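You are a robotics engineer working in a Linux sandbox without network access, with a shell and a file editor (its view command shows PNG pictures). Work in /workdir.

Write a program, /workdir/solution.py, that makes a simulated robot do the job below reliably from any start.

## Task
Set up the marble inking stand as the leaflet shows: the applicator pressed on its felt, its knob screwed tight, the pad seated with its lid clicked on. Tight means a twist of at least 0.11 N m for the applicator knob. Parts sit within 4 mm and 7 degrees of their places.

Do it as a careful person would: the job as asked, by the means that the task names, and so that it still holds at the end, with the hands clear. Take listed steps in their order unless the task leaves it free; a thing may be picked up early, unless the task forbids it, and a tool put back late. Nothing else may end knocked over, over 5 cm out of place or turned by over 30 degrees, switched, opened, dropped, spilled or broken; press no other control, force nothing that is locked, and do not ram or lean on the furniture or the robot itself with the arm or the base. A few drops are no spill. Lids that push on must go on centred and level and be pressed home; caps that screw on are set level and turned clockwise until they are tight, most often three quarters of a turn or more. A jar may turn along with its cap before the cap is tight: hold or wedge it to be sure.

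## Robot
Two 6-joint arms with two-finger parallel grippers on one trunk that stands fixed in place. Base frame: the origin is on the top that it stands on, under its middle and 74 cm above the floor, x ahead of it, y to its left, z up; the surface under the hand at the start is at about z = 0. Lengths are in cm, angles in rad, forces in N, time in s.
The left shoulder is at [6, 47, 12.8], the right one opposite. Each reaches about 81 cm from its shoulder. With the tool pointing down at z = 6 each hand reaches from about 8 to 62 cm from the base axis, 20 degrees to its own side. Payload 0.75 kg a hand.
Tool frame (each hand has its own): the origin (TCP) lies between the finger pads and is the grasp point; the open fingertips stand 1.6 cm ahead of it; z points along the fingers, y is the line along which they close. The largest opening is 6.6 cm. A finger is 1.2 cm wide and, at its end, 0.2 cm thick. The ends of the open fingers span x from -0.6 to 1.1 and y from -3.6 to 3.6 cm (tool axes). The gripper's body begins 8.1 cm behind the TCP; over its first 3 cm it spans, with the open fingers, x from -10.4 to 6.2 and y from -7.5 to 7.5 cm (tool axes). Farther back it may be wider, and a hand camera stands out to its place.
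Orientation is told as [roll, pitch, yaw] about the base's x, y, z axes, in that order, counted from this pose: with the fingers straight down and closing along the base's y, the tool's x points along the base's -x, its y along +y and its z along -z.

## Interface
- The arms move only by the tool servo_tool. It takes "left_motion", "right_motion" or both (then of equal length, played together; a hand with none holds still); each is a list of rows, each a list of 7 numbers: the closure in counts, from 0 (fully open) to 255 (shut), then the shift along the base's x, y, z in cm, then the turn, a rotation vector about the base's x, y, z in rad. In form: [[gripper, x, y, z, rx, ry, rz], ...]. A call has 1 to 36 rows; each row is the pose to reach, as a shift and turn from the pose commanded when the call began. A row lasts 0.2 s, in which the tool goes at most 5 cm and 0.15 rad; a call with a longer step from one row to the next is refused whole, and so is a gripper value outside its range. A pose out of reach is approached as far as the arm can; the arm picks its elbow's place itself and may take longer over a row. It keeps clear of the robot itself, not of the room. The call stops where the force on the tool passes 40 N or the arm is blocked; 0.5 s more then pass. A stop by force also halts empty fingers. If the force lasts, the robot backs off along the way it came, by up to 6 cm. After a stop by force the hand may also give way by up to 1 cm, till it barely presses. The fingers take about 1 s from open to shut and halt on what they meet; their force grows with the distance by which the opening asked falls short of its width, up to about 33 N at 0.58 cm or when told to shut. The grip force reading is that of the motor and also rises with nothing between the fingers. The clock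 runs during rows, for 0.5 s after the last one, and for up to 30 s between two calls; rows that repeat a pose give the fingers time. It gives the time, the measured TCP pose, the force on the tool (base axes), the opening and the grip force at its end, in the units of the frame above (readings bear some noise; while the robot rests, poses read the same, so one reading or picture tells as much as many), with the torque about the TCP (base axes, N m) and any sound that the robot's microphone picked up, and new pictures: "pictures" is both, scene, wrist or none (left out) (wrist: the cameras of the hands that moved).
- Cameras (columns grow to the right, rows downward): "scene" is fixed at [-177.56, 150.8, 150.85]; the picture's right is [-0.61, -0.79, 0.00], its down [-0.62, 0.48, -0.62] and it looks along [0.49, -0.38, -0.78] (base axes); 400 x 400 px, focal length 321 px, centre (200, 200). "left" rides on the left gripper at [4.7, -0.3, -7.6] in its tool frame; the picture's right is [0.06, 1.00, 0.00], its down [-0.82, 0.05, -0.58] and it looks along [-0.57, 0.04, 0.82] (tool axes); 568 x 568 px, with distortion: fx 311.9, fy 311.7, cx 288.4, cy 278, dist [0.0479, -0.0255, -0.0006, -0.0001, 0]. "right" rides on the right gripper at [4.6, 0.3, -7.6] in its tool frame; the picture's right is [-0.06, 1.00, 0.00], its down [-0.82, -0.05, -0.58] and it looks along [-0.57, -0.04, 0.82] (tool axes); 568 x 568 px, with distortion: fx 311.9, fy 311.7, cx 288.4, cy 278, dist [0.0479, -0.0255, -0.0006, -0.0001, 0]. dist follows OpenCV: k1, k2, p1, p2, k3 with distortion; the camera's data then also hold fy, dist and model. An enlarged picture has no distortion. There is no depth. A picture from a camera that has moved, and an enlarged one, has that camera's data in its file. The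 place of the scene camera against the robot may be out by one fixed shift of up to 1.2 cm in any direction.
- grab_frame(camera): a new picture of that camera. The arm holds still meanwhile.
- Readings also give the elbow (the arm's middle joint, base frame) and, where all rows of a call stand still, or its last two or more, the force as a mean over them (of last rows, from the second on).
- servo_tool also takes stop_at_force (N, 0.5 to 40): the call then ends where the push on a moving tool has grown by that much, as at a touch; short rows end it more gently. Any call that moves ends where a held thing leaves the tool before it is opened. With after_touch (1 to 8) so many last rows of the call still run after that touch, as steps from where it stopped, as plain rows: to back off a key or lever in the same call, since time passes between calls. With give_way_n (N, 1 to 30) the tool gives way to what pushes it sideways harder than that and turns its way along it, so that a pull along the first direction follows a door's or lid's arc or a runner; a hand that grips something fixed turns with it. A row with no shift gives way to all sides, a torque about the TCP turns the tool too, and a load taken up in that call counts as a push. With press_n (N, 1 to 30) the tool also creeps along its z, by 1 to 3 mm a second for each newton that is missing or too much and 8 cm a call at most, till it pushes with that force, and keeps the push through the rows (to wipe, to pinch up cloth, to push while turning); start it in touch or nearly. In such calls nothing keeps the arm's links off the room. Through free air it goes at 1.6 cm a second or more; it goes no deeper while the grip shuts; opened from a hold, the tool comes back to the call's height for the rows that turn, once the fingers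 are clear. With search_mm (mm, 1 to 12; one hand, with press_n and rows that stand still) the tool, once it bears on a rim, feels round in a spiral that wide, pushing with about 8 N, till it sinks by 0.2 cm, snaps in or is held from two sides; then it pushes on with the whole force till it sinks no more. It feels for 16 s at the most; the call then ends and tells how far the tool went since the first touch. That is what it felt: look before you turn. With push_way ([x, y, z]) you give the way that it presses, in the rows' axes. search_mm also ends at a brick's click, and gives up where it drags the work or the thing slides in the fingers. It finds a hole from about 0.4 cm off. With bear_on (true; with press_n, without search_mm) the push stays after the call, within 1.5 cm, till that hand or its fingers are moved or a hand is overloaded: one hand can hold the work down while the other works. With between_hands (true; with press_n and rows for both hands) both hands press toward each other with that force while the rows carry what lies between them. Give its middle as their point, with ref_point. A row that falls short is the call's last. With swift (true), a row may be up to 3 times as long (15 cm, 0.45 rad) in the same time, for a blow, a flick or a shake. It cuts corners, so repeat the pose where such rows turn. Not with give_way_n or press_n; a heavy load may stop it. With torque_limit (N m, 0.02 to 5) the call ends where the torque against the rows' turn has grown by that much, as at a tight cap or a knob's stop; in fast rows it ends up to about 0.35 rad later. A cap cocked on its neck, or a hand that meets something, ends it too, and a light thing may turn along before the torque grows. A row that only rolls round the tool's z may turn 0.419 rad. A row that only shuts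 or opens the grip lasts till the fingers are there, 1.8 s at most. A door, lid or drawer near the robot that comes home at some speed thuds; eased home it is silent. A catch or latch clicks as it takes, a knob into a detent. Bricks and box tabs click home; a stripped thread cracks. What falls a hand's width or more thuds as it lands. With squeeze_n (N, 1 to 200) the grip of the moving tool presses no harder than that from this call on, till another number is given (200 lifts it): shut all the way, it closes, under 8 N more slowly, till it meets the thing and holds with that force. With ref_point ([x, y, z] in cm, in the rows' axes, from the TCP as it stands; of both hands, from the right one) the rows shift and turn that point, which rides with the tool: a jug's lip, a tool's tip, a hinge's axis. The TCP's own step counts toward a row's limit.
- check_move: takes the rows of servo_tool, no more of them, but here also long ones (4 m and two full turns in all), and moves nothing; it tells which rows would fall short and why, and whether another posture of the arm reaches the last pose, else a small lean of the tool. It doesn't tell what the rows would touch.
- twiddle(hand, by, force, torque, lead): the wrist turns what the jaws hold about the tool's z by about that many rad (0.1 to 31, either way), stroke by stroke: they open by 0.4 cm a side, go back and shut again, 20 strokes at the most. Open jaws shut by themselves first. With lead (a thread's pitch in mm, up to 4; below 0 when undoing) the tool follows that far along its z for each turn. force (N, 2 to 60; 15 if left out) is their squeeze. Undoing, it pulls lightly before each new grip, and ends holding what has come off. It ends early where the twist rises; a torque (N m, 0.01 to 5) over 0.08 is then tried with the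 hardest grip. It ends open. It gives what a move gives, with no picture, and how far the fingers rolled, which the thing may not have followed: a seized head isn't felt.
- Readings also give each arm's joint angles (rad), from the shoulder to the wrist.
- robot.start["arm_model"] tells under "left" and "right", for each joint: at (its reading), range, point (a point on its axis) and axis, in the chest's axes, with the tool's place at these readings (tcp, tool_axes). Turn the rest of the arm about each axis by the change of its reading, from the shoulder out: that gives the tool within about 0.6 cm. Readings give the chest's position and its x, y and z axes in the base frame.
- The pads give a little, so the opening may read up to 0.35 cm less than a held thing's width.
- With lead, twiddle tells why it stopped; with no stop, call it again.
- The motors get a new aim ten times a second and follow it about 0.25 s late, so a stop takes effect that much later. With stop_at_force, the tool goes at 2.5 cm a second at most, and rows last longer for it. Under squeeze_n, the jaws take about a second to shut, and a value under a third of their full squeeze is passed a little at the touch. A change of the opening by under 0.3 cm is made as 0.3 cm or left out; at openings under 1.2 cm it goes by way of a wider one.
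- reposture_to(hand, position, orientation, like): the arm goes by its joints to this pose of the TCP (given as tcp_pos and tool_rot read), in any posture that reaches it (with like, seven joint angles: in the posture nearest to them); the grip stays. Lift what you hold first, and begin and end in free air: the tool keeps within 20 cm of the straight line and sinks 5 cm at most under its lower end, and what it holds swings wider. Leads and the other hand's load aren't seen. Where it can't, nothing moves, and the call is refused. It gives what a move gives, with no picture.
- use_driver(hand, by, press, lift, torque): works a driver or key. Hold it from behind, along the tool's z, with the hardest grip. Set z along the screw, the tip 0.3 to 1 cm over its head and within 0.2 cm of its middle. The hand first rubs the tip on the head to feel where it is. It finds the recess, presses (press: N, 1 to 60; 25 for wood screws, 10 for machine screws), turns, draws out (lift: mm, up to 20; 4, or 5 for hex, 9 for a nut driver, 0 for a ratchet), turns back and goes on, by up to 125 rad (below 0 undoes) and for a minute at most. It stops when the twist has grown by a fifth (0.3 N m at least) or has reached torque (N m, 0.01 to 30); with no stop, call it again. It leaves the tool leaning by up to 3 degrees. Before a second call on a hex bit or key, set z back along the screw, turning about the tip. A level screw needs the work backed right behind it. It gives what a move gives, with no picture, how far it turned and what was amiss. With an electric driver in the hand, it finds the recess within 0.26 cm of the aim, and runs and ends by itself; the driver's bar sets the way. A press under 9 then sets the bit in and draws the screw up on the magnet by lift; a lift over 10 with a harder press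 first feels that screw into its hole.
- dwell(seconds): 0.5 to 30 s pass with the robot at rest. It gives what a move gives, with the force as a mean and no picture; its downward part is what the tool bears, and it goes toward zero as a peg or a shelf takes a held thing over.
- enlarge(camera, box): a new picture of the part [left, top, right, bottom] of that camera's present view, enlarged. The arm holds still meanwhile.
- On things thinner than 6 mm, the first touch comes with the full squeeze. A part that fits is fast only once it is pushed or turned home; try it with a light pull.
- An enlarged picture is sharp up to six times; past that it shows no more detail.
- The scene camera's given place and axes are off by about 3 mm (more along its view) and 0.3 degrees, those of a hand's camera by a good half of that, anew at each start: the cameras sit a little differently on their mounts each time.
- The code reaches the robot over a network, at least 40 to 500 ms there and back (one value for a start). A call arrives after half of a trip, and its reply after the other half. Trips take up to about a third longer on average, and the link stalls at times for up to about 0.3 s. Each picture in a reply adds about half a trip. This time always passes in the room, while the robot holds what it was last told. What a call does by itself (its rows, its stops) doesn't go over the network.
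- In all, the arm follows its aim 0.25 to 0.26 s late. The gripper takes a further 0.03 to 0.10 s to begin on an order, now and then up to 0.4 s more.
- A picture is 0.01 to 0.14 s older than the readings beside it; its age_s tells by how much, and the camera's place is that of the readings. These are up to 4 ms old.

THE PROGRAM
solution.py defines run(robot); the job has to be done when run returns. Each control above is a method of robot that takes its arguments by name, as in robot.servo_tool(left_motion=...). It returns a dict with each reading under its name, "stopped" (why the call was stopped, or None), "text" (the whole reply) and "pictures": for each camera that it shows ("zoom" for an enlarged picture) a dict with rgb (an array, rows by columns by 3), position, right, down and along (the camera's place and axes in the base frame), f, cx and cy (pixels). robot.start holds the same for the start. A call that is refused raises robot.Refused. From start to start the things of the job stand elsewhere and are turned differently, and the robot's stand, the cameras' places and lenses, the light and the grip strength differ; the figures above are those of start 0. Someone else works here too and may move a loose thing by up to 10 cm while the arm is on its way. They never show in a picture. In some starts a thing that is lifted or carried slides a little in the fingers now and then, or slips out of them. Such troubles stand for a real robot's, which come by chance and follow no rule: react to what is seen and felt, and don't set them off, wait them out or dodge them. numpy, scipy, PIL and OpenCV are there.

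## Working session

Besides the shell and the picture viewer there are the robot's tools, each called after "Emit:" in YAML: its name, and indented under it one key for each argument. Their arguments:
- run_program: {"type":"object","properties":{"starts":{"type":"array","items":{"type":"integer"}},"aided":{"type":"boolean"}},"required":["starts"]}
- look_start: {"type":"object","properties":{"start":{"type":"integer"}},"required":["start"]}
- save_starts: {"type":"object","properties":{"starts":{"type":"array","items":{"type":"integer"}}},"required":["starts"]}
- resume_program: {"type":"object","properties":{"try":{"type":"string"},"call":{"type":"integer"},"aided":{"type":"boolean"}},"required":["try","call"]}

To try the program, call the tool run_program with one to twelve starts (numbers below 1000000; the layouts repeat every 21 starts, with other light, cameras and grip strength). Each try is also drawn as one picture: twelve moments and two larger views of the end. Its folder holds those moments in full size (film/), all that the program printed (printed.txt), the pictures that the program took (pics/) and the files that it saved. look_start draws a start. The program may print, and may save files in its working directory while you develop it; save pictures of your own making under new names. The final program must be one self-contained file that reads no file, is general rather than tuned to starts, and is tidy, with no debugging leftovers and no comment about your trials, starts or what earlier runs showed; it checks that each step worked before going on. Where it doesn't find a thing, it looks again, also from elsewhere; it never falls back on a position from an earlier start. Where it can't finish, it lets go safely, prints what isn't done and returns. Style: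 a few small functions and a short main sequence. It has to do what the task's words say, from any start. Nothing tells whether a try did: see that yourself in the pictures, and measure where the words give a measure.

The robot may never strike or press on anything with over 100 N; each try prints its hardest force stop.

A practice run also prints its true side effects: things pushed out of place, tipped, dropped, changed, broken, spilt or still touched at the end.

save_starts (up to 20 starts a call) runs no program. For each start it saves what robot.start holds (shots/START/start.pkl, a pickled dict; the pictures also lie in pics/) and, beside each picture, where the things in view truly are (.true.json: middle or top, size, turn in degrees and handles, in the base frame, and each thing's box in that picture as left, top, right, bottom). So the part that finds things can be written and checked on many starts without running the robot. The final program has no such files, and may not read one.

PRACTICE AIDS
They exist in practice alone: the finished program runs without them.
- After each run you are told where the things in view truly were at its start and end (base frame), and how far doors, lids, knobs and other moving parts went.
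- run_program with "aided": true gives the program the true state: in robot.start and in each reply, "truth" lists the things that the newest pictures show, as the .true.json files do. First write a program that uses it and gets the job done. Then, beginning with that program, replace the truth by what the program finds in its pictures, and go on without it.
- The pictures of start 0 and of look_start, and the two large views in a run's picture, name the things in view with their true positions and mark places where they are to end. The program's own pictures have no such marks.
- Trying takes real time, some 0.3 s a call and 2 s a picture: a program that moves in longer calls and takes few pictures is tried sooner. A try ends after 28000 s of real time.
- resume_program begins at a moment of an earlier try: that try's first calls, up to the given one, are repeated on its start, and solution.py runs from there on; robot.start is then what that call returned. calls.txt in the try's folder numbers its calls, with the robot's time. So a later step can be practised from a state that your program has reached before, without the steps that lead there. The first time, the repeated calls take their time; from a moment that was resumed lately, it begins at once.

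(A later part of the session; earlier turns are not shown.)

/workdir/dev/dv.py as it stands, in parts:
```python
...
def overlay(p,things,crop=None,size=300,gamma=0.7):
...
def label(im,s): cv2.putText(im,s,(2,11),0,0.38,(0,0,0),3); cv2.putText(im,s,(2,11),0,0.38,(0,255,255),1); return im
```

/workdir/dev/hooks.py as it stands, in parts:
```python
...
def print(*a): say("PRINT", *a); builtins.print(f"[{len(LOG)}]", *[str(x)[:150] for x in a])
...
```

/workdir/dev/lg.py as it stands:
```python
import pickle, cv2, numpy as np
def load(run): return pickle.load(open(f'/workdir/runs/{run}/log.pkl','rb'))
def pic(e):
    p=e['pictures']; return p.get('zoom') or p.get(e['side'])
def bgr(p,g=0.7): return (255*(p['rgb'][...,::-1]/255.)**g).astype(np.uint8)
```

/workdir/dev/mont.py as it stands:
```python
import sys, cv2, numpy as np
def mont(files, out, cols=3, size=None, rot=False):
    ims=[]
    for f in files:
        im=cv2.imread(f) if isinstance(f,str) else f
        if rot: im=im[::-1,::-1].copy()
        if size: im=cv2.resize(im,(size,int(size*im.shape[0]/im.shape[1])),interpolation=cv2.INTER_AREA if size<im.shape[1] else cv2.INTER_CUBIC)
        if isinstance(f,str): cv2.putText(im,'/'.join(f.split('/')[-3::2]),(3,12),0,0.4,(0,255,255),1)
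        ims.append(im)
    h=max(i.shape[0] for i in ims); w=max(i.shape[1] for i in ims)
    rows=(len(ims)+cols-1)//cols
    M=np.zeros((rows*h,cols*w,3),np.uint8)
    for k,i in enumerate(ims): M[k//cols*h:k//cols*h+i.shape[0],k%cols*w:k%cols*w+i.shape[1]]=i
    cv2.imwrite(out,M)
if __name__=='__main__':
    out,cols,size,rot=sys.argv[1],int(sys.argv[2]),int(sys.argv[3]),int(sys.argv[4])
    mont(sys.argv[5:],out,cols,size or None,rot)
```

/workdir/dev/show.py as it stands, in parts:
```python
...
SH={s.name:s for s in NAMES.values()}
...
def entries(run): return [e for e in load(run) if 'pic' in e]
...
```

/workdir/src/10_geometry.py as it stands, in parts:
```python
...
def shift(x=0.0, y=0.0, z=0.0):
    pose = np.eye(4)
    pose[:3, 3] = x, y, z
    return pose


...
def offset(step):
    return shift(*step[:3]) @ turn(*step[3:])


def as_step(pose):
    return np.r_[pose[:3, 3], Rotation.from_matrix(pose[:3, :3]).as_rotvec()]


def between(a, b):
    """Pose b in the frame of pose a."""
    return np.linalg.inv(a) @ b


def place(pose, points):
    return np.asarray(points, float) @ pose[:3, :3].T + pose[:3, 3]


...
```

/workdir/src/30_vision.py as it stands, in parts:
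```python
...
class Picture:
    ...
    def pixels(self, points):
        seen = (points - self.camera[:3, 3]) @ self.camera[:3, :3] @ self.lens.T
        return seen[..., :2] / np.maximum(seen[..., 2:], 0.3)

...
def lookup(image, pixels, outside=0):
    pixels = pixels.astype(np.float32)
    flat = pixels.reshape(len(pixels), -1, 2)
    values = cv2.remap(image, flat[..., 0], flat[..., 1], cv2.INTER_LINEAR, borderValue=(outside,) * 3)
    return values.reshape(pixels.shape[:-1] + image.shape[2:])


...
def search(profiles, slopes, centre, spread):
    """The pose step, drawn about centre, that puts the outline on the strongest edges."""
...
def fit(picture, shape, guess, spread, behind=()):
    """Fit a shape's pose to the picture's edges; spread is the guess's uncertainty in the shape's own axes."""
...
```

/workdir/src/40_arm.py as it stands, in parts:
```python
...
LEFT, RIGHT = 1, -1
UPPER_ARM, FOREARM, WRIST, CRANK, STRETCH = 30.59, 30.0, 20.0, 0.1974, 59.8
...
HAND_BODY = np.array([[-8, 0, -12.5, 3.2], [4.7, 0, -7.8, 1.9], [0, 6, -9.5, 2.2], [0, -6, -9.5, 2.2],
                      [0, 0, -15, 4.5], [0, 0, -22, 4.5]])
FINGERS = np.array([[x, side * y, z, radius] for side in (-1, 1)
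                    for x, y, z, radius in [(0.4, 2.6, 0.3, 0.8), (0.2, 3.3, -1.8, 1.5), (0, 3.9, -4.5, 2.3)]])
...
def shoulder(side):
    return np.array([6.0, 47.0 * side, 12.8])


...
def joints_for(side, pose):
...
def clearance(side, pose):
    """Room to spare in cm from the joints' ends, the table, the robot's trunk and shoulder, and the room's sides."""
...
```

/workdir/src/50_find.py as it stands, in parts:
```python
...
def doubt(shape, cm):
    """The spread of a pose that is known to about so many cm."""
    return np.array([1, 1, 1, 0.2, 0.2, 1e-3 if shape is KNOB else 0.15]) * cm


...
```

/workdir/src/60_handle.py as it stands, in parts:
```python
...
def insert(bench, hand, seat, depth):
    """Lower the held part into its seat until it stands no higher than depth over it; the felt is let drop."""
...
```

Emit:
run_program:
  starts: [3,5]
  aided: true

```text
start 3: the program ran to its end; ended at 248 s after 501 calls; force stops 0; side effects: none; picture: runs/024_start3/film.png
truly, at the start (base frame, cm): marble inking stand middle [20.2, -1.3, 1.1], turned -129.0 degrees; applicator block middle [28.4, 22.3, 2.0], turned 107.0 degrees; small solvent pad middle [12.3, -17.7, 2.0], turned -74.0 degrees; applicator parts board middle [16.6, 26.9, 0.8], turned -73.0 degrees; craft foil roll middle [68.0, -53.0, 7.5], turned 90.0 degrees; solvent pad board middle [15.7, -27.6, 0.4], turned -116.0 degrees; inking leaflet middle [46.9, -7.8, 13.3], turned -103.0 degrees
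truly, at the end (base frame, cm): marble inking stand middle [20.2, -1.3, 1.1], turned -129.0 degrees; applicator block middle [28.4, 22.3, 2.0], turned 107.0 degrees; small solvent pad middle [12.3, -17.7, 2.0], turned -74.0 degrees; applicator parts board middle [16.6, 26.9, 0.8], turned -73.0 degrees; craft foil roll middle [68.0, -53.0, 7.5], turned 90.0 degrees; solvent pad board middle [15.7, -27.6, 0.4], turned -116.0 degrees; inking leaflet middle [46.9, -7.8, 13.3], turned -103.0 degrees
[501] 500

start 5: the program ran to its end; ended at 42 s after 501 calls; force stops 0; side effects: none; picture: runs/024_start5/film.png
truly, at the start (base frame, cm): marble inking stand middle [22.1, -2.0, 1.1], turned 158.0 degrees; applicator block middle [22.8, 31.4, 1.9], turned -44.0 degrees; small solvent pad middle [5.4, -14.9, 1.7], turned -62.0 degrees; craft foil roll middle [68.0, -53.0, 7.5], turned 90.0 degrees; applicator parts board middle [11.7, 26.6, 0.8], turned -79.0 degrees; inking leaflet middle [48.2, -12.8, 13.3], turned -80.0 degrees; solvent pad board middle [13.5, -24.4, 0.4], turned -110.0 degrees
truly, at the end (base frame, cm): marble inking stand middle [22.1, -2.0, 1.1], turned 158.0 degrees; applicator block middle [22.8, 31.4, 1.9], turned -44.0 degrees; small solvent pad middle [5.4, -14.9, 1.7], turned -62.0 degrees; applicator parts board middle [11.7, 26.6, 0.8], turned -79.0 degrees; craft foil roll middle [68.0, -53.0, 7.5], turned 90.0 degrees; inking leaflet middle [48.2, -12.8, 13.3], turned -80.0 degrees; solvent pad board middle [13.5, -24.4, 0.4], turned -110.0 degrees
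[501] 500
```

```bash
cd /workdir && head -c 1500 runs/024_start3/out.txt; python3 - <<'E'
import pickle,re,collections
D=[x for s in (3,5) for x in pickle.load(open(f'/workdir/runs/024_start{s}/probe.pkl','rb'))]
c=collections.Counter(re.sub(r'[\d.]+','#',t)[:170] for _,_,t in D)
for k,v in c.most_common(8): print(v,k)
for p,n,t in [d for d in D if 'body' in d[2]][:3]: print(n,len(p),t[:900],'\n')
E
python3 dev/show.py 023_start3 134 146 191 342 size=430 cols=4 size=330
```

```text
[2] {'stopped': None, 'text': 'every row is in reach', 'every row is in reach': '', 'truth': [{'name': 'marble inking stand', 'centre': [20.2, -1.3, 1.1], 'size': [17.6, 9.6, 2.1], 'yaw': -129.0, 'tilt': 0, 'foot_top_z': [0.0, 2.1]}, {'name': 'applicator block', 'centre': [28.4, 22.3, 2.0], 'size': [5.6, 3.6, 3.0], 'yaw': 107.0, 'tilt': 22, 'foot_top_z': [-0.1, 4.1]}, {'name': 'small solvent pad', 'centre': [12.3, -17.7, 2.0], 'size': [7.6, 5.2, 2.3], 'yaw': -74.0, 'tilt': 0, 'foot_top_z': [0.8, 3.1]}, {'name': 'applicator parts board', 'centre': [16.6, 26.9, 0.8], 'size': [20.0, 18.0, 1.6], 'yaw': -73.0, 'tilt': 0, 'foot_top_z': [0.0, 1.6]}, {'name': 'craft foil roll', 'centre': [68.0, -53.0, 7.5], 'size': [6.2, 5.9, 15.0], 'yaw': 90.0, 'tilt': 0, 'foot_top_z': [0.0, 15.0]}, {'name': 'solvent pad board', 'centre': [15.7, -27.6, 0.4], 'size': [20.0, 18.0, 0.8], 'yaw': -116.0, 'tilt': 0, 'foot_top_z': [0.0, 0.8]}, {'name': 'inking leaflet', 'centre': [46.9, -7.8, 13.3], 'size': [42.0, 19.3, 26.5], 'yaw': -103.0, 'tilt': 0, 'foot_top_z': [0.0, 26.5]}], 'pictures': {}}
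[3] {'stopped': None, 'text': 'every row is in reach', 'every row is in reach': '', 'truth': [{'name': 'marble inking stand', 'centre': [20.2, -1.3, 1.1], 'size': [17.6, 9.6, 2.1], 'yaw': -129.0, 'tilt': 0, 'foot_top_z': [0.0, 2.1]}, {'name': 'applicator block', 'centre': [28.4, 22.3, 2.0], 'size': [5.6, 3.6, 3.0], 'yaw': 107.0, 'tilt': 22, 'foot_top_z': [-0.1, 4.1]}, {'name': 'small solvent pad', 'centre': [12.3,552 every row is in reach
39 left hand would fall short: row #, #, #, #, #, #, # (row #: the arm would meet the robot's body; short by # cm and # rad; no clear posture reaches the last pose from here
37 left hand would fall short: row #, #, #, #, #, #, #, #, #, #, #, #, #, #, # (row #: joint # at its end (# is at the shoulder); short by # cm and # rad; another posture of
34 left hand would fall short: row #, #, #, #, #, # (row #: the arm would meet the robot's body; short by # cm and # rad; no clear posture reaches the last pose from here)
32 left hand would fall short: row #, #, #, #, #, #, #, #, #, #, #, #, #, #, #, # (row #: joint # at its end (# is at the shoulder); short by # cm and # rad; another posture
25 left hand would fall short: row #, #, #, #, #, #, #, #, #, #, #, #, # (row #: joint # at its end (# is at the shoulder); short by # cm and # rad; another posture of the a
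25 left hand would fall short: row #, #, #, #, #, #, #, #, #, #, #, #, #, # (row #: joint # at its end (# is at the shoulder); short by # cm and # rad; another posture of th
24 left hand would fall short: row #, #, #, #, #, #, #, # (row #: the arm would meet the robot's body; short by # cm and # rad; no clear posture reaches the last pose from h
10 23 left hand would fall short: row 22, 23 (row 22: the arm would meet the robot's body; short by 1.0 cm and 0.0 rad; no clear posture reaches the last pose from here; it does with the tool turned by [0.017, 0.262, 0.035] rad about the base axes) 

11 24 left hand would fall short: row 10, 11, 12, 13, 14, 15, 16, 17, 18, 19, 20, 21, 22, 23, 24 (row 10: the arm would meet the robot's body; short by 2.2 cm and 0.087 rad; another posture of the arm reaches the last pose) 

5 18 left hand would fall short: row 13, 14, 15, 16, 17, 18 (row 13: the arm would meet the robot's body; short by 0.5 cm and 0.0 rad; no clear posture reaches the last pose from here) 
```

View /tmp/m.png

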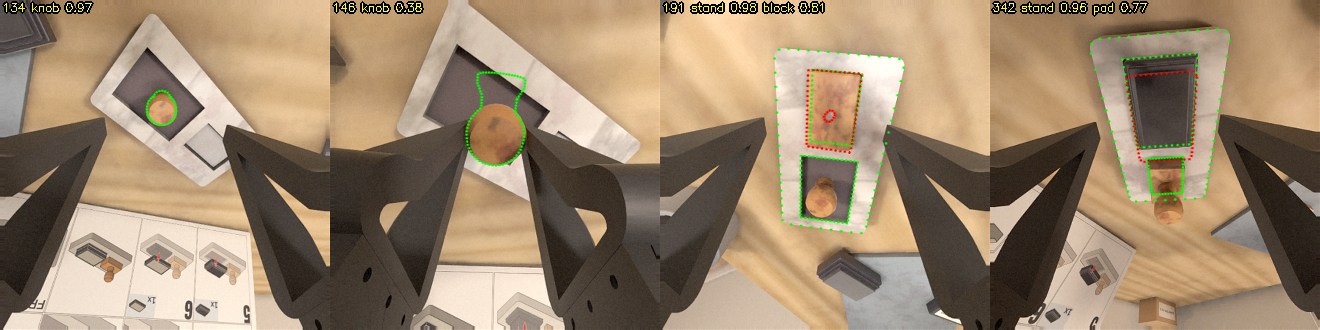

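```bash
cd /workdir && cat > /tmp/c1.py <<'E'
import sys; sys.path.insert(0,'/workdir/dev')
from dv import *
import re
D=[x for s in (3,5) for x in pickle.load(open(f'/workdir/runs/024_start{s}/probe.pkl','rb'))]
OK,BAD=[],[]
for P,n,t in D:
    if t.startswith('every'): OK+=P[n:]; continue
    m=re.search(r'\(row (\d+): ([^;]*); short by ([\d.]+)',t); k=int(m[1])-1
    if 'body' in m[2] and k>n: OK+=P[n:k]; BAD.append((P[k],float(m[3]),P[k]@shift(z=-float(m[3]))))
pickle.dump((OK,BAD),open('/tmp/probe.pkl','wb'))
print(len(OK),len(BAD))
near=lambda T: 'base' if np.hypot(T[0,3]-6,T[1,3]-47)<np.hypot(*T[:2,3]) else 'trunk'
for w in ('base','trunk'):
    c=np.array([clearance(LEFT,b[2]) for b in BAD if near(b[0])==w]); o=np.array([clearance(LEFT,T) for T in OK if near(T)==w])
    print(w,len(c),len(c) and np.percentile(c,[0,10,50,90,100]),np.percentile(o,[0,1,5,10]))
for b in BAD[:60]:
    T=b[2]; q=joints_for(LEFT,T); B=place(T,HAND_BODY[:,:3]); r=np.hypot(B[:,0]-6,B[:,1]-47)
    if near(T)=='base': print(round(clearance(LEFT,T),1),'q',q,'r/z',np.c_[r,B[:,2]][[0,1,2,3,4]].round(0).astype(int).tolist())
E
python3 /tmp/c1.py | head -50
```

```text
9143 261
base 259 [-1.86  0.65  3.19  5.56  7.98] [-1.65 -0.08  0.81  1.52]
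trunk 2 [-0.14  0.16  1.39  2.62  2.92] [-1.1   0.34  0.88  1.41]
4.5 q [-0.62 -0.38  2.6   0.12  1.    0.95] r/z [[23, 16], [16, 13], [23, 14], [13, 14], [18, 20]]
5.6 q [-0.78 -0.28  2.46  0.02  1.38 -0.46] r/z [[26, 17], [14, 17], [17, 18], [21, 15], [20, 22]]
5.0 q [-1.75  0.06  2.37 -0.13  1.41 -1.81] r/z [[22, 15], [22, 10], [17, 16], [25, 8], [24, 16]]
-0.5 q [-0.17 -0.53  2.68 -0.58  1.45 -0.41] r/z [[18, 15], [11, 19], [8, 16], [18, 19], [14, 21]]
7.4 q [-2.19 -0.07  2.38  0.28  1.5  -2.26] r/z [[20, 22], [21, 11], [16, 17], [25, 13], [23, 19]]
1.9 q [-0.22 -0.55  2.59 -0.41  1.29  2.67] r/z [[11, 24], [18, 15], [20, 20], [11, 17], [15, 23]]
4.6 q [-1.42 -0.32  2.46 -0.19  1.39 -1.81] r/z [[17, 20], [20, 16], [13, 20], [23, 15], [20, 22]]
4.2 q [-2.64 -0.5   2.62  0.47  1.24  0.15] r/z [[23, 17], [12, 17], [20, 19], [13, 15], [16, 22]]
6.0 q [ 0.68 -0.1   2.39 -0.36  1.6   2.65] r/z [[18, 24], [20, 12], [24, 16], [16, 17], [22, 20]]
3.0 q [-1.54 -0.32  2.67  0.32  0.97 -1.11] r/z [[23, 16], [13, 10], [13, 14], [21, 10], [17, 17]]
1.6 q [-1.42 -0.18  2.7   0.63  1.18 -1.21] r/z [[23, 15], [11, 9], [14, 15], [18, 7], [16, 15]]
0.8 q [-3.   -0.16  2.34  0.39  1.57 -1.01] r/z [[28, 20], [16, 17], [18, 22], [24, 14], [23, 23]]
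2.0 q [-1.18 -0.45  2.54  0.19  1.28  0.43] r/z [[24, 18], [12, 17], [20, 18], [13, 17], [17, 23]]
1.5 q [-0.96 -0.38  2.82 -0.92  1.16  1.83] r/z [[19, 20], [12, 9], [19, 11], [11, 15], [14, 17]]
-0.0 q [-1.17 -0.23  2.71 -0.75  1.19 -1.85] r/z [[9, 12], [20, 12], [14, 16], [18, 8], [16, 16]]
6.7 q [-0.11 -0.05  2.43 -0.44  1.48 -0.18] r/z [[26, 11], [16, 16], [16, 13], [24, 15], [22, 18]]
4.3 q [-1.67  0.01  2.46  0.28  1.35  0.21] r/z [[26, 8], [15, 13], [22, 11], [17, 11], [22, 15]]
4.9 q [-0.42 -0.14  2.55 -0.37  1.09  2.69] r/z [[15, 18], [21, 8], [24, 12], [15, 11], [20, 17]]
2.5 q [-0.47 -0.54  2.7  -0.09  0.87 -2.24] r/z [[12, 17], [20, 13], [12, 14], [21, 15], [15, 20]]
4.9 q [-1.89 -0.14  2.51  0.45  1.41 -2.56] r/z [[17, 22], [19, 10], [13, 15], [23, 14], [20, 18]]
0.7 q [-0.36 -0.65  2.59 -0.18  1.34 -0.79] r/z [[19, 20], [11, 18], [9, 19], [18, 19], [14, 24]]
0.5 q [-0.88 -0.5   2.59  0.29  1.36  1.49] r/z [[15, 18], [16, 17], [20, 16], [9, 19], [16, 23]]
4.8 q [-1.28 -0.13  2.46  0.32  1.47  1.3 ] r/z [[20, 14], [19, 15], [23, 12], [13, 18], [21, 19]]
3.1 q [-0.82  0.    2.45  0.33  1.33 -2.84] r/z [[16, 19], [22, 7], [17, 11], [24, 12], [22, 16]]
2.7 q [-2.51 -0.3   2.66  0.65  1.18 -2.02] r/z [[19, 21], [15, 10], [11, 15], [22, 13], [17, 18]]
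4.4 q [-0.01 -0.35  2.63 -0.41  1.    2.56] r/z [[15, 19], [20, 11], [23, 15], [13, 13], [18, 19]]
4.3 q [-1.09 -0.26  2.62 -0.49  1.09 -0.46] r/z [[23, 12], [15, 13], [13, 12], [23, 14], [18, 18]]
5.5 q [-1.6  -0.26  2.42 -0.12  1.41 -1.76] r/z [[19, 20], [20, 16], [14, 20], [24, 15], [21, 22]]
-0.0 q [ 0.3  -0.53  2.79 -0.73  1.   -1.7 ] r/z [[9, 13], [19, 15], [12, 16], [19, 12], [14, 19]]
-0.6 q [-0.28 -0.47  2.75 -0.59  0.96 -2.01] r/z [[9, 14], [20, 13], [13, 15], [18, 11], [15, 18]]
-0.4 q [-2.47 -0.45  2.6   0.37  1.52 -2.24] r/z [[14, 24], [14, 14], [8, 19], [19, 16], [15, 22]]
5.1 q [-1.25  0.1   2.39 -0.34  1.45 -1.04] r/z [[23, 9], [20, 13], [16, 14], [25, 8], [24, 15]]
3.8 q [-1.8  -0.37  2.59  0.35  1.22  0.06] r/z [[24, 16], [12, 15], [20, 17], [15, 14], [17, 20]]
4.7 q [-1.21 -0.09  2.54  0.6   1.34  0.22] r/z [[24, 9], [16, 15], [24, 14], [14, 12], [20, 17]]
0.8 q [-0.11 -0.84  2.65 -0.23  1.27 -0.45] r/z [[18, 22], [9, 18], [9, 19], [16, 21], [11, 25]]
3.2 q [-2.59 -0.34  2.49  0.38  1.54 -0.55] r/z [[25, 19], [11, 18], [16, 22], [17, 15], [18, 23]]
6.5 q [-1.96  0.05  2.34  0.22  1.52  0.75] r/z [[26, 10], [19, 15], [25, 11], [17, 15], [25, 17]]
3.4 q [-0.86 -0.3   2.49  0.17  1.42 -1.52] r/z [[21, 20], [16, 15], [12, 19], [22, 14], [19, 22]]
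1.7 q [-0.84 -0.36  2.56 -0.32  1.44  1.62] r/z [[20, 21], [13, 14], [20, 14], [10, 19], [17, 21]]
6.3 q [-2.13 -0.12  2.41  0.32  1.55  0.83] r/z [[24, 13], [17, 18], [24, 14], [14, 18], [22, 20]]
1.9 q [-0.32 -0.37  2.54 -0.33  1.41  1.93] r/z [[18, 23], [15, 14], [21, 15], [10, 19], [18, 22]]
3.7 q [ 0.14 -0.03  2.56 -0.4   1.24 -1.91] r/z [[15, 13], [21, 9], [15, 14], [21, 7], [20, 15]]
2.4 q [-2.12 -0.35  2.6   0.4   1.39 -1.41] r/z [[21, 20], [12, 13], [11, 19], [19, 12], [17, 20]]
0.6 q [-2.87 -0.71  2.58  0.34  1.48  0.17] r/z [[20, 21], [8, 20], [16, 22], [10, 19], [13, 26]]
4.6 q [-1.25 -0.21  2.54  0.29  1.23 -2.73] r/z [[14, 20], [20, 10], [14, 13], [22, 14], [20, 18]]
2.7 q [-0.55 -0.59  2.63  0.17  1.15  0.22] r/z [[22, 19], [11, 16], [18, 18], [14, 16], [15, 23]]
2.6 q [-0.47 -0.63  2.71 -0.17  0.92 -2.01] r/z [[12, 17], [18, 15], [11, 15], [20, 16], [14, 21]]
```

```bash
cd /workdir && cat > /tmp/c2.py <<'E'
import sys; sys.path.insert(0,'/workdir/dev')
from dv import *
from scipy.optimize import least_squares
OK,BAD=pickle.load(open('/tmp/probe.pkl','rb'))
base=lambda T: np.hypot(T[0,3]-6,T[1,3]-47)<np.hypot(*T[:2,3])
O=np.array([T for T in OK if base(T)]); B=np.array([b[2] for b in BAD if base(b[0])]); S=np.array([b[0] for b in BAD if base(b[0])])
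def elbow(Ts): 
    q=np.array([joints_for(LEFT,T) for T in Ts]); a=q[:,1]+CRANK
    return shoulder(LEFT)+UPPER_ARM*np.c_[np.sin(a)*np.cos(q[:,0]),np.sin(a)*np.sin(q[:,0]),np.cos(a)],q
print('short by',np.percentile([b[1] for b in BAD],[0,10,50,90,100]))
EB,qB=elbow(B)
for i in np.argsort(np.hypot(B[:,0,3]-6,B[:,1,3]-47))[::7]:
    T=B[i]; L=between(T,shift(6,47,T[2,3]))[:3,3]
    print('r',np.hypot(T[0,3]-6,T[1,3]-47).round(1),'z',T[2,3].round(1),'base axis in tool',L.round(0),'shoulder in tool',between(T,shift(6,47,12.8))[:3,3].round(0),'q',qB[i,1:5])
E
python3 /tmp/c2.py
```

```text
short by [0.4 0.4 0.7 1.2 1.3]
r 11.0 z 9.9 base axis in tool [ 2. 11.  1.] shoulder in tool [ 1. 11. -1.] q [-0.45  2.6   0.37  1.52]
r 11.9 z 10.0 base axis in tool [7. 9. 1.] shoulder in tool [ 8.  9. -2.] q [-0.64  2.59 -0.2   1.37]
r 12.4 z 9.1 base axis in tool [  0. -12.   3.] shoulder in tool [  2. -13.  -1.] q [-0.46  2.55  0.24  1.4 ]
r 12.7 z 7.9 base axis in tool [ 9. -8.  4.] shoulder in tool [  8. -11.   0.] q [-0.27  2.51 -0.26  1.43]
r 13.1 z 7.7 base axis in tool [12.  2.  4.] shoulder in tool [13.  5. -1.] q [-0.3   2.54  0.3   1.39]
r 13.2 z 6.8 base axis in tool [12.  4.  5.] shoulder in tool [11.  9.  1.] q [-0.04  2.48  0.37  1.49]
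r 13.3 z 8.9 base axis in tool [  4. -12.   3.] shoulder in tool [  3. -14.  -1.] q [-0.37  2.54 -0.33  1.41]
r 13.5 z 9.6 base axis in tool [-4. 13.  3.] shoulder in tool [-5. 13. -0.] q [-0.47  2.52  0.2   1.38]
r 13.8 z 7.0 base axis in tool [11.  4.  7.] shoulder in tool [13.  8.  3.] q [-0.05  2.42  0.26  1.49]
r 13.8 z 5.9 base axis in tool [-13.   5.  -2.] shoulder in tool [-10.   9.  -7.] q [-0.29  2.72 -0.6   1.28]
r 14.0 z 5.4 base axis in tool [  7. -10.   8.] shoulder in tool [ 11. -11.   2.] q [0.02 2.41 0.21 1.44]
r 14.1 z 5.4 base axis in tool [-11.   8.   5.] shoulder in tool [-10.  13.  -0.] q [-0.01  2.47 -0.36  1.4 ]
r 14.2 z 4.2 base axis in tool [-14.   4.  -0.] shoulder in tool [-12.   9.  -7.] q [-0.13  2.66 -0.56  1.24]
r 14.3 z 8.1 base axis in tool [-3. 12.  7.] shoulder in tool [-3. 14.  3.] q [-0.21  2.41 -0.01  1.44]
r 14.5 z 8.7 base axis in tool [-8. 11.  5.] shoulder in tool [-8. 13.  1.] q [-0.32  2.46 -0.19  1.39]
r 14.6 z 7.8 base axis in tool [ -1. -14.   3.] shoulder in tool [ -3. -15.  -2.] q [-0.36  2.53 -0.29  1.31]
r 14.7 z 9.4 base axis in tool [ 7. 13.  2.] shoulder in tool [ 7. 13. -1.] q [-0.49  2.51 -0.1   1.3 ]
r 14.8 z 10.3 base axis in tool [  8. -12.  -2.] shoulder in tool [  9. -11.  -4.] q [-0.38  2.6   0.59  1.47]
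r 15.0 z 8.5 base axis in tool [ 1. 14.  6.] shoulder in tool [ 1. 15.  2.] q [-0.24  2.41  0.09  1.42]
r 15.0 z 4.5 base axis in tool [-6. 10.  9.] shoulder in tool [-7. 15.  3.] q [ 0.06  2.37 -0.13  1.41]
r 15.1 z 9.6 base axis in tool [ -6. -14.  -1.] shoulder in tool [ -7. -13.  -4.] q [-0.55  2.59 -0.41  1.29]
r 15.1 z 4.2 base axis in tool [15.  1. -2.] shoulder in tool [14.  6. -8.] q [-0.18  2.7   0.63  1.18]
r 15.2 z 5.0 base axis in tool [-4. 13.  7.] shoulder in tool [ 0. 17.  2.] q [ 0.1   2.39 -0.34  1.45]
r 15.3 z 4.5 base axis in tool [  6. -11.   9.] shoulder in tool [  5. -16.   3.] q [ 0.09  2.35 -0.19  1.43]
r 15.4 z 7.2 base axis in tool [-7. 14.  3.] shoulder in tool [-5. 16. -2.] q [-0.24  2.52 -0.4   1.33]
r 15.6 z 6.3 base axis in tool [-12.  10.   0.] shoulder in tool [-11.  11.  -6.] q [-0.51  2.63 -0.04  1.06]
r 15.7 z 4.2 base axis in tool [  3. -13.   9.] shoulder in tool [  2. -18.   2.] q [ 0.04  2.37 -0.13  1.37]
r 15.8 z 6.8 base axis in tool [-10.  12.  -0.] shoulder in tool [-10.  12.  -6.] q [-0.55  2.63  0.01  1.05]
r 15.9 z 5.8 base axis in tool [  9. -13.   3.] shoulder in tool [  9. -14.  -4.] q [-0.33  2.55 -0.17  1.15]
r 16.2 z 9.0 base axis in tool [10. 12. -5.] shoulder in tool [12.  9. -8.] q [-0.39  2.69 -0.72  1.35]
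r 16.5 z 5.7 base axis in tool [ 4. 16.  2.] shoulder in tool [ 3. 17. -5.] q [-0.36  2.56  0.11  1.1 ]
r 16.7 z 6.5 base axis in tool [ -4. -16.  -1.] shoulder in tool [  0. -17.  -5.] q [-0.15  2.57  0.61  1.31]
r 17.0 z 5.2 base axis in tool [-12.  12.  -2.] shoulder in tool [-11.  11. -10.] q [-0.54  2.7  -0.09  0.87]
r 17.2 z 6.2 base axis in tool [ 9. 14. -3.] shoulder in tool [ 5. 16. -8.] q [-0.3   2.66  0.65  1.18]
r 17.6 z 5.5 base axis in tool [ 13. -10.  -6.] shoulder in tool [  9. -12. -12.] q [-0.46  2.78 -0.74  1.  ]
r 18.1 z 6.8 base axis in tool [14. -8. -9.] shoulder in tool [ 10. -10. -13.] q [-0.38  2.82 -0.92  1.16]
r 18.6 z 4.6 base axis in tool [  7. -17.  -4.] shoulder in tool [ 10. -14. -11.] q [-0.33  2.69  0.65  0.98]
```

```bash
cd /workdir && cat > /tmp/c3.py <<'E'
import sys; sys.path.insert(0,'/workdir/dev')
from dv import *
from scipy.optimize import least_squares
OK,BAD=pickle.load(open('/tmp/probe.pkl','rb'))
base=lambda T: np.hypot(T[0,3]-6,T[1,3]-47)<np.hypot(*T[:2,3])
O=np.array([T for T in OK if base(T) and np.hypot(T[0,3]-6,T[1,3]-47)<22]); B=np.array([b[2] for b in BAD if base(b[0])])
def dist(p,Ts,mode):
    r,top,cx,cy,a,b=p[:6]; balls=p[6:].reshape(-1,4); balls=np.vstack([balls,balls*[1,-1,1,1]])
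    P=np.einsum('nij,kj->nki',Ts[:,:3,:3],balls[:,:3])+Ts[:,None,:3,3]-[6+cx,47+cy,0]
    if mode=='cyl': side=np.hypot(P[...,0],P[...,1])-r
    else: side=np.hypot(np.maximum(abs(P[...,0])-a,0),np.maximum(abs(P[...,1])-b,0))
    return (np.hypot(np.maximum(side,0),np.maximum(P[...,2]-top,0))+np.minimum(side,0)*(P[...,2]<top)-balls[:,3]).min(1)
rnd=np.random.default_rng(0)
for mode in ('cyl','box'):
  for K in (1,2,3):
    best=None
    for t in range(4):
        p0=np.r_[6,rnd.uniform(4,14),0,0,6,6,np.array([[0,4,-1,4],[0,5,-9,4],[-7,0,-12,4]][:K]).ravel()+rnd.normal(0,1.5,4*K)]
        s=least_squares(lambda p:np.r_[dist(p,B,mode),np.minimum(dist(p,O,mode)+0.0,0),0.02*(p-p0)],p0,loss='soft_l1',f_scale=0.5,max_nfev=40)
        if best is None or s.cost<best.cost: best=s
    p=best.x; print(mode,K,round(best.cost,1),p,np.percentile(dist(p,B,mode),[0,5,50,95,100]),np.percentile(dist(p,O,mode),[0,1]),flush=True)
E
timeout 500 python3 /tmp/c3.py
```

```text
cyl 1 60.2 [10.24  7.6  -0.3   1.02  6.    6.    0.15  2.94 -2.36  4.63] [-1.4  -0.74  0.21  1.95  6.08] [-1.28 -0.35]
cyl 2 33.9 [12.08  8.36 -0.42  1.25  6.    6.    0.27  3.27 -0.16  1.66 -0.07  2.63 -7.27  4.62] [-1.3  -0.55  0.14  1.02  4.61] [-1.19 -0.28]
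cyl 3 28.0 [ 12.07   8.    -0.51   1.51   6.     6.     0.26   3.26  -0.03   1.92   0.21   2.96  -5.82   4.12  -5.85  -0.01 -12.36   5.02] [-1.05 -0.53  0.13  0.82  4.42] [-1.22 -0.26]
box 1 68.7 [ 6.    3.74 -0.39  2.19  2.24  3.81  0.16  3.09 -2.84 12.52] [-1.63 -0.78  0.25  1.89  5.44] [-1.63 -0.36]
box 2 0.0 [ 6.   14.99  3.19 -6.56 15.63 12.08  1.71  5.36 -0.42  0.   -2.88  2.94 -9.62  0.  ] [-0. -0. -0. -0.  0.] [-0. -0.]
box 3 50.0 [  6.     3.44  -0.53   1.06   2.17   2.23  -0.01   2.79   5.83   7.85   0.29   3.25  -3.17  12.98  -8.45   2.78 -10.54   9.97] [-1.48 -0.74  0.2   1.39  5.17] [-1.48 -0.35]
```

```bash
cd /workdir && cat > /tmp/c4.py <<'E'
exec(open('/tmp/c3.py').read().split('def dist')[0])
A=np.vstack([HAND_BODY,FINGERS])
def dist(p,Ts):
    P=np.einsum('nij,kj->nki',Ts[:,:3,:3],A[:,:3])+Ts[:,None,:3,3]-[6,47,0]; R=np.hypot(P[...,0],P[...,1])
    return np.minimum(*[(np.hypot(np.maximum(R-r,0),np.maximum(P[...,2]-top,0))+np.minimum(R-r,0)*(P[...,2]<top)-A[:,3]-m).min(1) for r,top,m in (p[:3],p[3:6])])
for p0 in ([10,6,1,6,24,0],[12,10,0,6,24,0],[8,5,4,5,20,2]):
    p0=np.array(p0,float); s=least_squares(lambda p:np.r_[dist(p,B),np.minimum(dist(p,O),0),0.02*(p-p0)],p0,loss='soft_l1',f_scale=0.5); p=s.x
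    print(round(s.cost,1),p,np.percentile(dist(p,B),[0,5,50,90,95,100]),np.percentile(dist(p,O),[0,1]))
for p in ([13,9,0,6,24,0],[12.5,9.5,0,6,24,0],[13,10,0,6,24,0],[12.5,9,0,7,24,0]): print(p,np.percentile(dist(np.array(p),B),[0,5,50,90,95,100]),np.percentile(dist(np.array(p),O),[0,1]))
E
python3 /tmp/c4.py; grep "locate knob" runs/023_start3/out.txt | tail -5 | cut -c1-150
```

```text
37.2 [11.35  8.27  0.26  6.61 20.38 -1.35] [-1.37 -0.62  0.23  0.68  0.84  5.19] [-1.51 -0.37]
100.2 [12.72 11.22 -2.23  1.44 22.05  3.65] [-2.97 -1.22  0.56  1.51  1.75  4.96] [-2.9  -0.74]
68.2 [12.24  9.87 -1.21  9.54 21.72 -4.36] [-2.78 -1.25  0.33  1.06  1.3   5.04] [-3.3 -0.5]
[13, 9, 0, 6, 24, 0] [-3.24 -2.04 -0.89 -0.15  0.06  3.73] [-3.71 -1.63]
[12.5, 9.5, 0, 6, 24, 0] [-3.82 -2.45 -0.93 -0.27 -0.13  3.86] [-3.49 -1.55]
[13, 10, 0, 6, 24, 0] [-5.48 -3.25 -1.6  -0.76 -0.57  3.15] [-5.27 -2.37]
[12.5, 9, 0, 7, 24, 0] [-2.86 -1.64 -0.66 -0.15  0.09  4.21] [-3.21 -1.47]
[134]   locate knob 4 [17.8 -4.5  2.8] lean 2 su 0.97/1.00 [([18.1, -3.9, 3.3], 0)]
[134]   locate knob 13 [0.  0.  2.1] lean 0 su 0.00/0.00 [([18.1, -3.9, 3.3], 0)]
[134]   locate knob 13 [17.8 -4.5  2.8] lean 2 su 0.97/1.00 [([18.1, -3.9, 3.3], 0)]
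[156]   locate knob 4 [17.4 -4.2  2.7] lean 1 su 0.93/1.00 [([18.0, -3.6, 3.3], 0)]
[221]   locate knob 4 [18.3 -3.3  2.8] lean 3 su 0.96/1.00 [([18.0, -3.7, 3.3], 0)]
```

```bash
cd /workdir && cp -r src old/src_022 && cat > dev/bench.py <<'E'
"""bench.py VARIANT...: scatter of fits from perturbed guesses on logged pictures"""
import sys; sys.path.insert(0,'/workdir/dev')
from show import *
import dv, collections
def cases():
    try: return pickle.load(open('/tmp/cases.pkl','rb'))
    except FileNotFoundError: pass
    C=collections.defaultdict(list)
    for run in sorted(os.listdir('/workdir/runs')):
        if run[:3] not in ('021','022','023') or not os.path.exists(f'/workdir/runs/{run}/log.pkl'): continue
        per=collections.defaultdict(list)
        for e in entries(run):
            for f in e['fits']:
                if f[6] in ('seize','check_hold') and f[4]>0.6 and len(f)>7: per[f[0],f[6]].append((run,{k:e[k] for k in ('pic','n')},f))
        for k,v in per.items(): C[k]+=v[::max(1,len(v)//3)][:3]
    pickle.dump(dict(C),open('/tmp/cases.pkl','wb')); return C
def evaluate(kinds,N=5,cm=0.3):
    C=cases(); rnd=np.random.default_rng(1)
    for k in sorted(C):
        if k[0] not in kinds: continue
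        sh=SH[k[0]]; D=[]; bad=[]; moved=[]; su=[]
        for run,e,f in C[k][:24]:
            p=P(e); R=[dv.fit(p,sh,f[3]@offset(rnd.normal(size=6)*doubt(sh,cm)*[1,1,1,.5,.5,.5]),doubt(sh,cm)) for _ in range(N)]
            S=np.array([as_step(between(f[3],r.pose)) for r in R]); med=np.median(S,0); d=np.linalg.norm((S-med)[:,:2],axis=1); D+=list(d); su+=[r.support for r in R]
            if d.max()>0.15: bad.append(f"{run[:3]}_{run[9:]}:{e['n']}")
            if np.linalg.norm(med[:2])>0.15: moved.append(f"{run[:3]}_{run[9:]}:{e['n']}")
        D=np.array(D)*10; print(k,len(D),'med %.2f p90 %.2f >1.5mm %d'%(np.median(D),np.percentile(D,90),(D>1.5).sum()),'su %.2f'%np.mean(su),bad[:6],'moved',moved[:8],flush=True)
if __name__=='__main__':
    for v in sys.argv[2:]:
        if v!='now': exec(open(f'/tmp/{v}.py').read(),dv.__dict__)
        print(v); evaluate(sys.argv[1].split(','))
E
cat > /tmp/v1.py <<'E'
def edge_profiles(picture, pixels, normals, tones, hidden, reach):
    steps = np.arange(-reach - 1, reach + 1.1, 0.5)
    lines = pixels[:, None] + steps[:, None] * normals[:, None]
    beside = normals[:, None, ::-1] * [1, -1]
    level = sum(lookup(picture.smooth, lines + k * beside, outside=20) for k in (-2, -1, 0, 1, 2))
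    top = maximum_filter1d(level, 17, axis=1)[:, 2:-2]
    top = np.maximum(top, 4 * np.exp(picture.table) * (tones[:, 1] == -0.7)[:, None, None])
    fall = (level[:, :-4] - level[:, 4:]) / top @ tones[:, :, None]
    blind = lookup(hidden, lines, outside=1) > 0
    return np.maximum(fall[..., 0], 0) * ~(blind[:, :-4] | blind[:, 4:]), ~blind[:, 2:-2]
E
cat > /tmp/v2.py <<'E'
from scipy.ndimage import uniform_filter1d
def edge_profiles(picture, pixels, normals, tones, hidden, reach):
    steps = np.arange(-reach - 1, reach + 4.1, 0.5)
    lines = pixels[:, None] + steps[:, None] * normals[:, None]
    beside = normals[:, None, ::-1] * [1, -1]
    level = sum(lookup(picture.smooth, lines + k * beside, outside=20) for k in (-2, -1, 0, 1, 2)) / 5
    outside = uniform_filter1d((np.log(level) - picture.table) @ tones[:, :, None], 7, axis=1)[:, 10:, 0]
    level = level[:, :-6]
    fall = (level[:, :-4] - level[:, 4:]) / maximum_filter1d(level, 17, axis=1)[:, 2:-2] @ tones[:, :, None]
    blind = lookup(hidden, lines[:, :-6], outside=1) > 0
    return np.maximum(fall[..., 0], 0) / (1 + (np.maximum(outside, 0) / 0.5) ** 2) * ~(blind[:, :-4] | blind[:, 4:]), ~blind[:, 2:-2]
E
python3 -c "
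import sys; sys.path.insert(0,'dev')
import bench; print({k:len(v) for k,v in bench.cases().items()})"
(python3 dev/bench.py pad,lid now v1 > /tmp/b1.txt &  python3 dev/bench.py pad,lid v2 > /tmp/b2.txt; wait); cat /tmp/b1.txt /tmp/b2.txt | cut -c1-260
```

```text
{('felt', 'check_hold'): 26, ('block', 'check_hold'): 26, ('knob', 'check_hold'): 30, ('pad', 'check_hold'): 19, ('lid', 'check_hold'): 21, ('felt', 'seize'): 24, ('knob', 'seize'): 24, ('block', 'seize'): 18, ('pad', 'seize'): 15, ('lid', 'seize'): 15}
now
('lid', 'check_hold') 105 med 0.00 p90 0.01 >1.5mm 0 su 0.94 [] moved []
('lid', 'seize') 75 med 0.01 p90 0.04 >1.5mm 0 su 0.94 [] moved []
('pad', 'check_hold') 95 med 0.02 p90 0.85 >1.5mm 7 su 0.81 ['022_6:277', '022_6:281', '023_3:328'] moved ['022_6:295']
('pad', 'seize') 75 med 0.02 p90 0.66 >1.5mm 1 su 0.88 ['022_4:221'] moved []
v1
('lid', 'check_hold') 105 med 0.00 p90 0.01 >1.5mm 0 su 0.93 [] moved []
('lid', 'seize') 75 med 0.01 p90 0.04 >1.5mm 0 su 0.94 [] moved []
('pad', 'check_hold') 95 med 0.01 p90 0.55 >1.5mm 5 su 0.79 ['021_4:279', '022_6:277', '022_6:281'] moved ['022_6:281', '022_6:295']
('pad', 'seize') 75 med 0.02 p90 1.06 >1.5mm 6 su 0.84 ['022_4:221', '022_7:283', '023_3:319'] moved []
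v2
('lid', 'check_hold') 105 med 0.00 p90 0.01 >1.5mm 0 su 0.92 [] moved []
('lid', 'seize') 75 med 0.01 p90 0.04 >1.5mm 1 su 0.90 ['022_4:255'] moved []
('pad', 'check_hold') 95 med 0.01 p90 0.24 >1.5mm 5 su 0.77 ['021_4:279', '022_4:227', '022_6:277', '022_6:281'] moved ['021_4:279', '022_6:281', '022_6:295', '022_7:294']
('pad', 'seize') 75 med 0.03 p90 1.22 >1.5mm 5 su 0.75 ['022_4:221', '022_4:223', '022_7:283', '023_3:319'] moved ['022_4:221', '022_4:223', '022_7:283', '023_3:319']
```

```bash
cd /workdir && cat > /tmp/s1.py <<'E'
import sys; sys.path.insert(0,'/workdir/dev')
from show import *
ims=[]
for a in sys.argv[1:]:
    r,n=a.split(':'); run=r[:3]+'_start'+r[4:]; e=[e for e in entries(run) if e['n']==int(n)][0]; B=best(e); k=[k for k in B if k!='stand'][0]
    ims.append(label(overlay(P(e),[(SH[k],B[k][0])],size=430,gamma=0.6),a+f' {B[k][1]:.2f}'))
mont(ims,'/tmp/m.png',3)
E
python3 /tmp/s1.py 022_4:221 022_7:283 023_3:319 021_4:279 023_3:328 022_7:294
```

```text
(no output)
```

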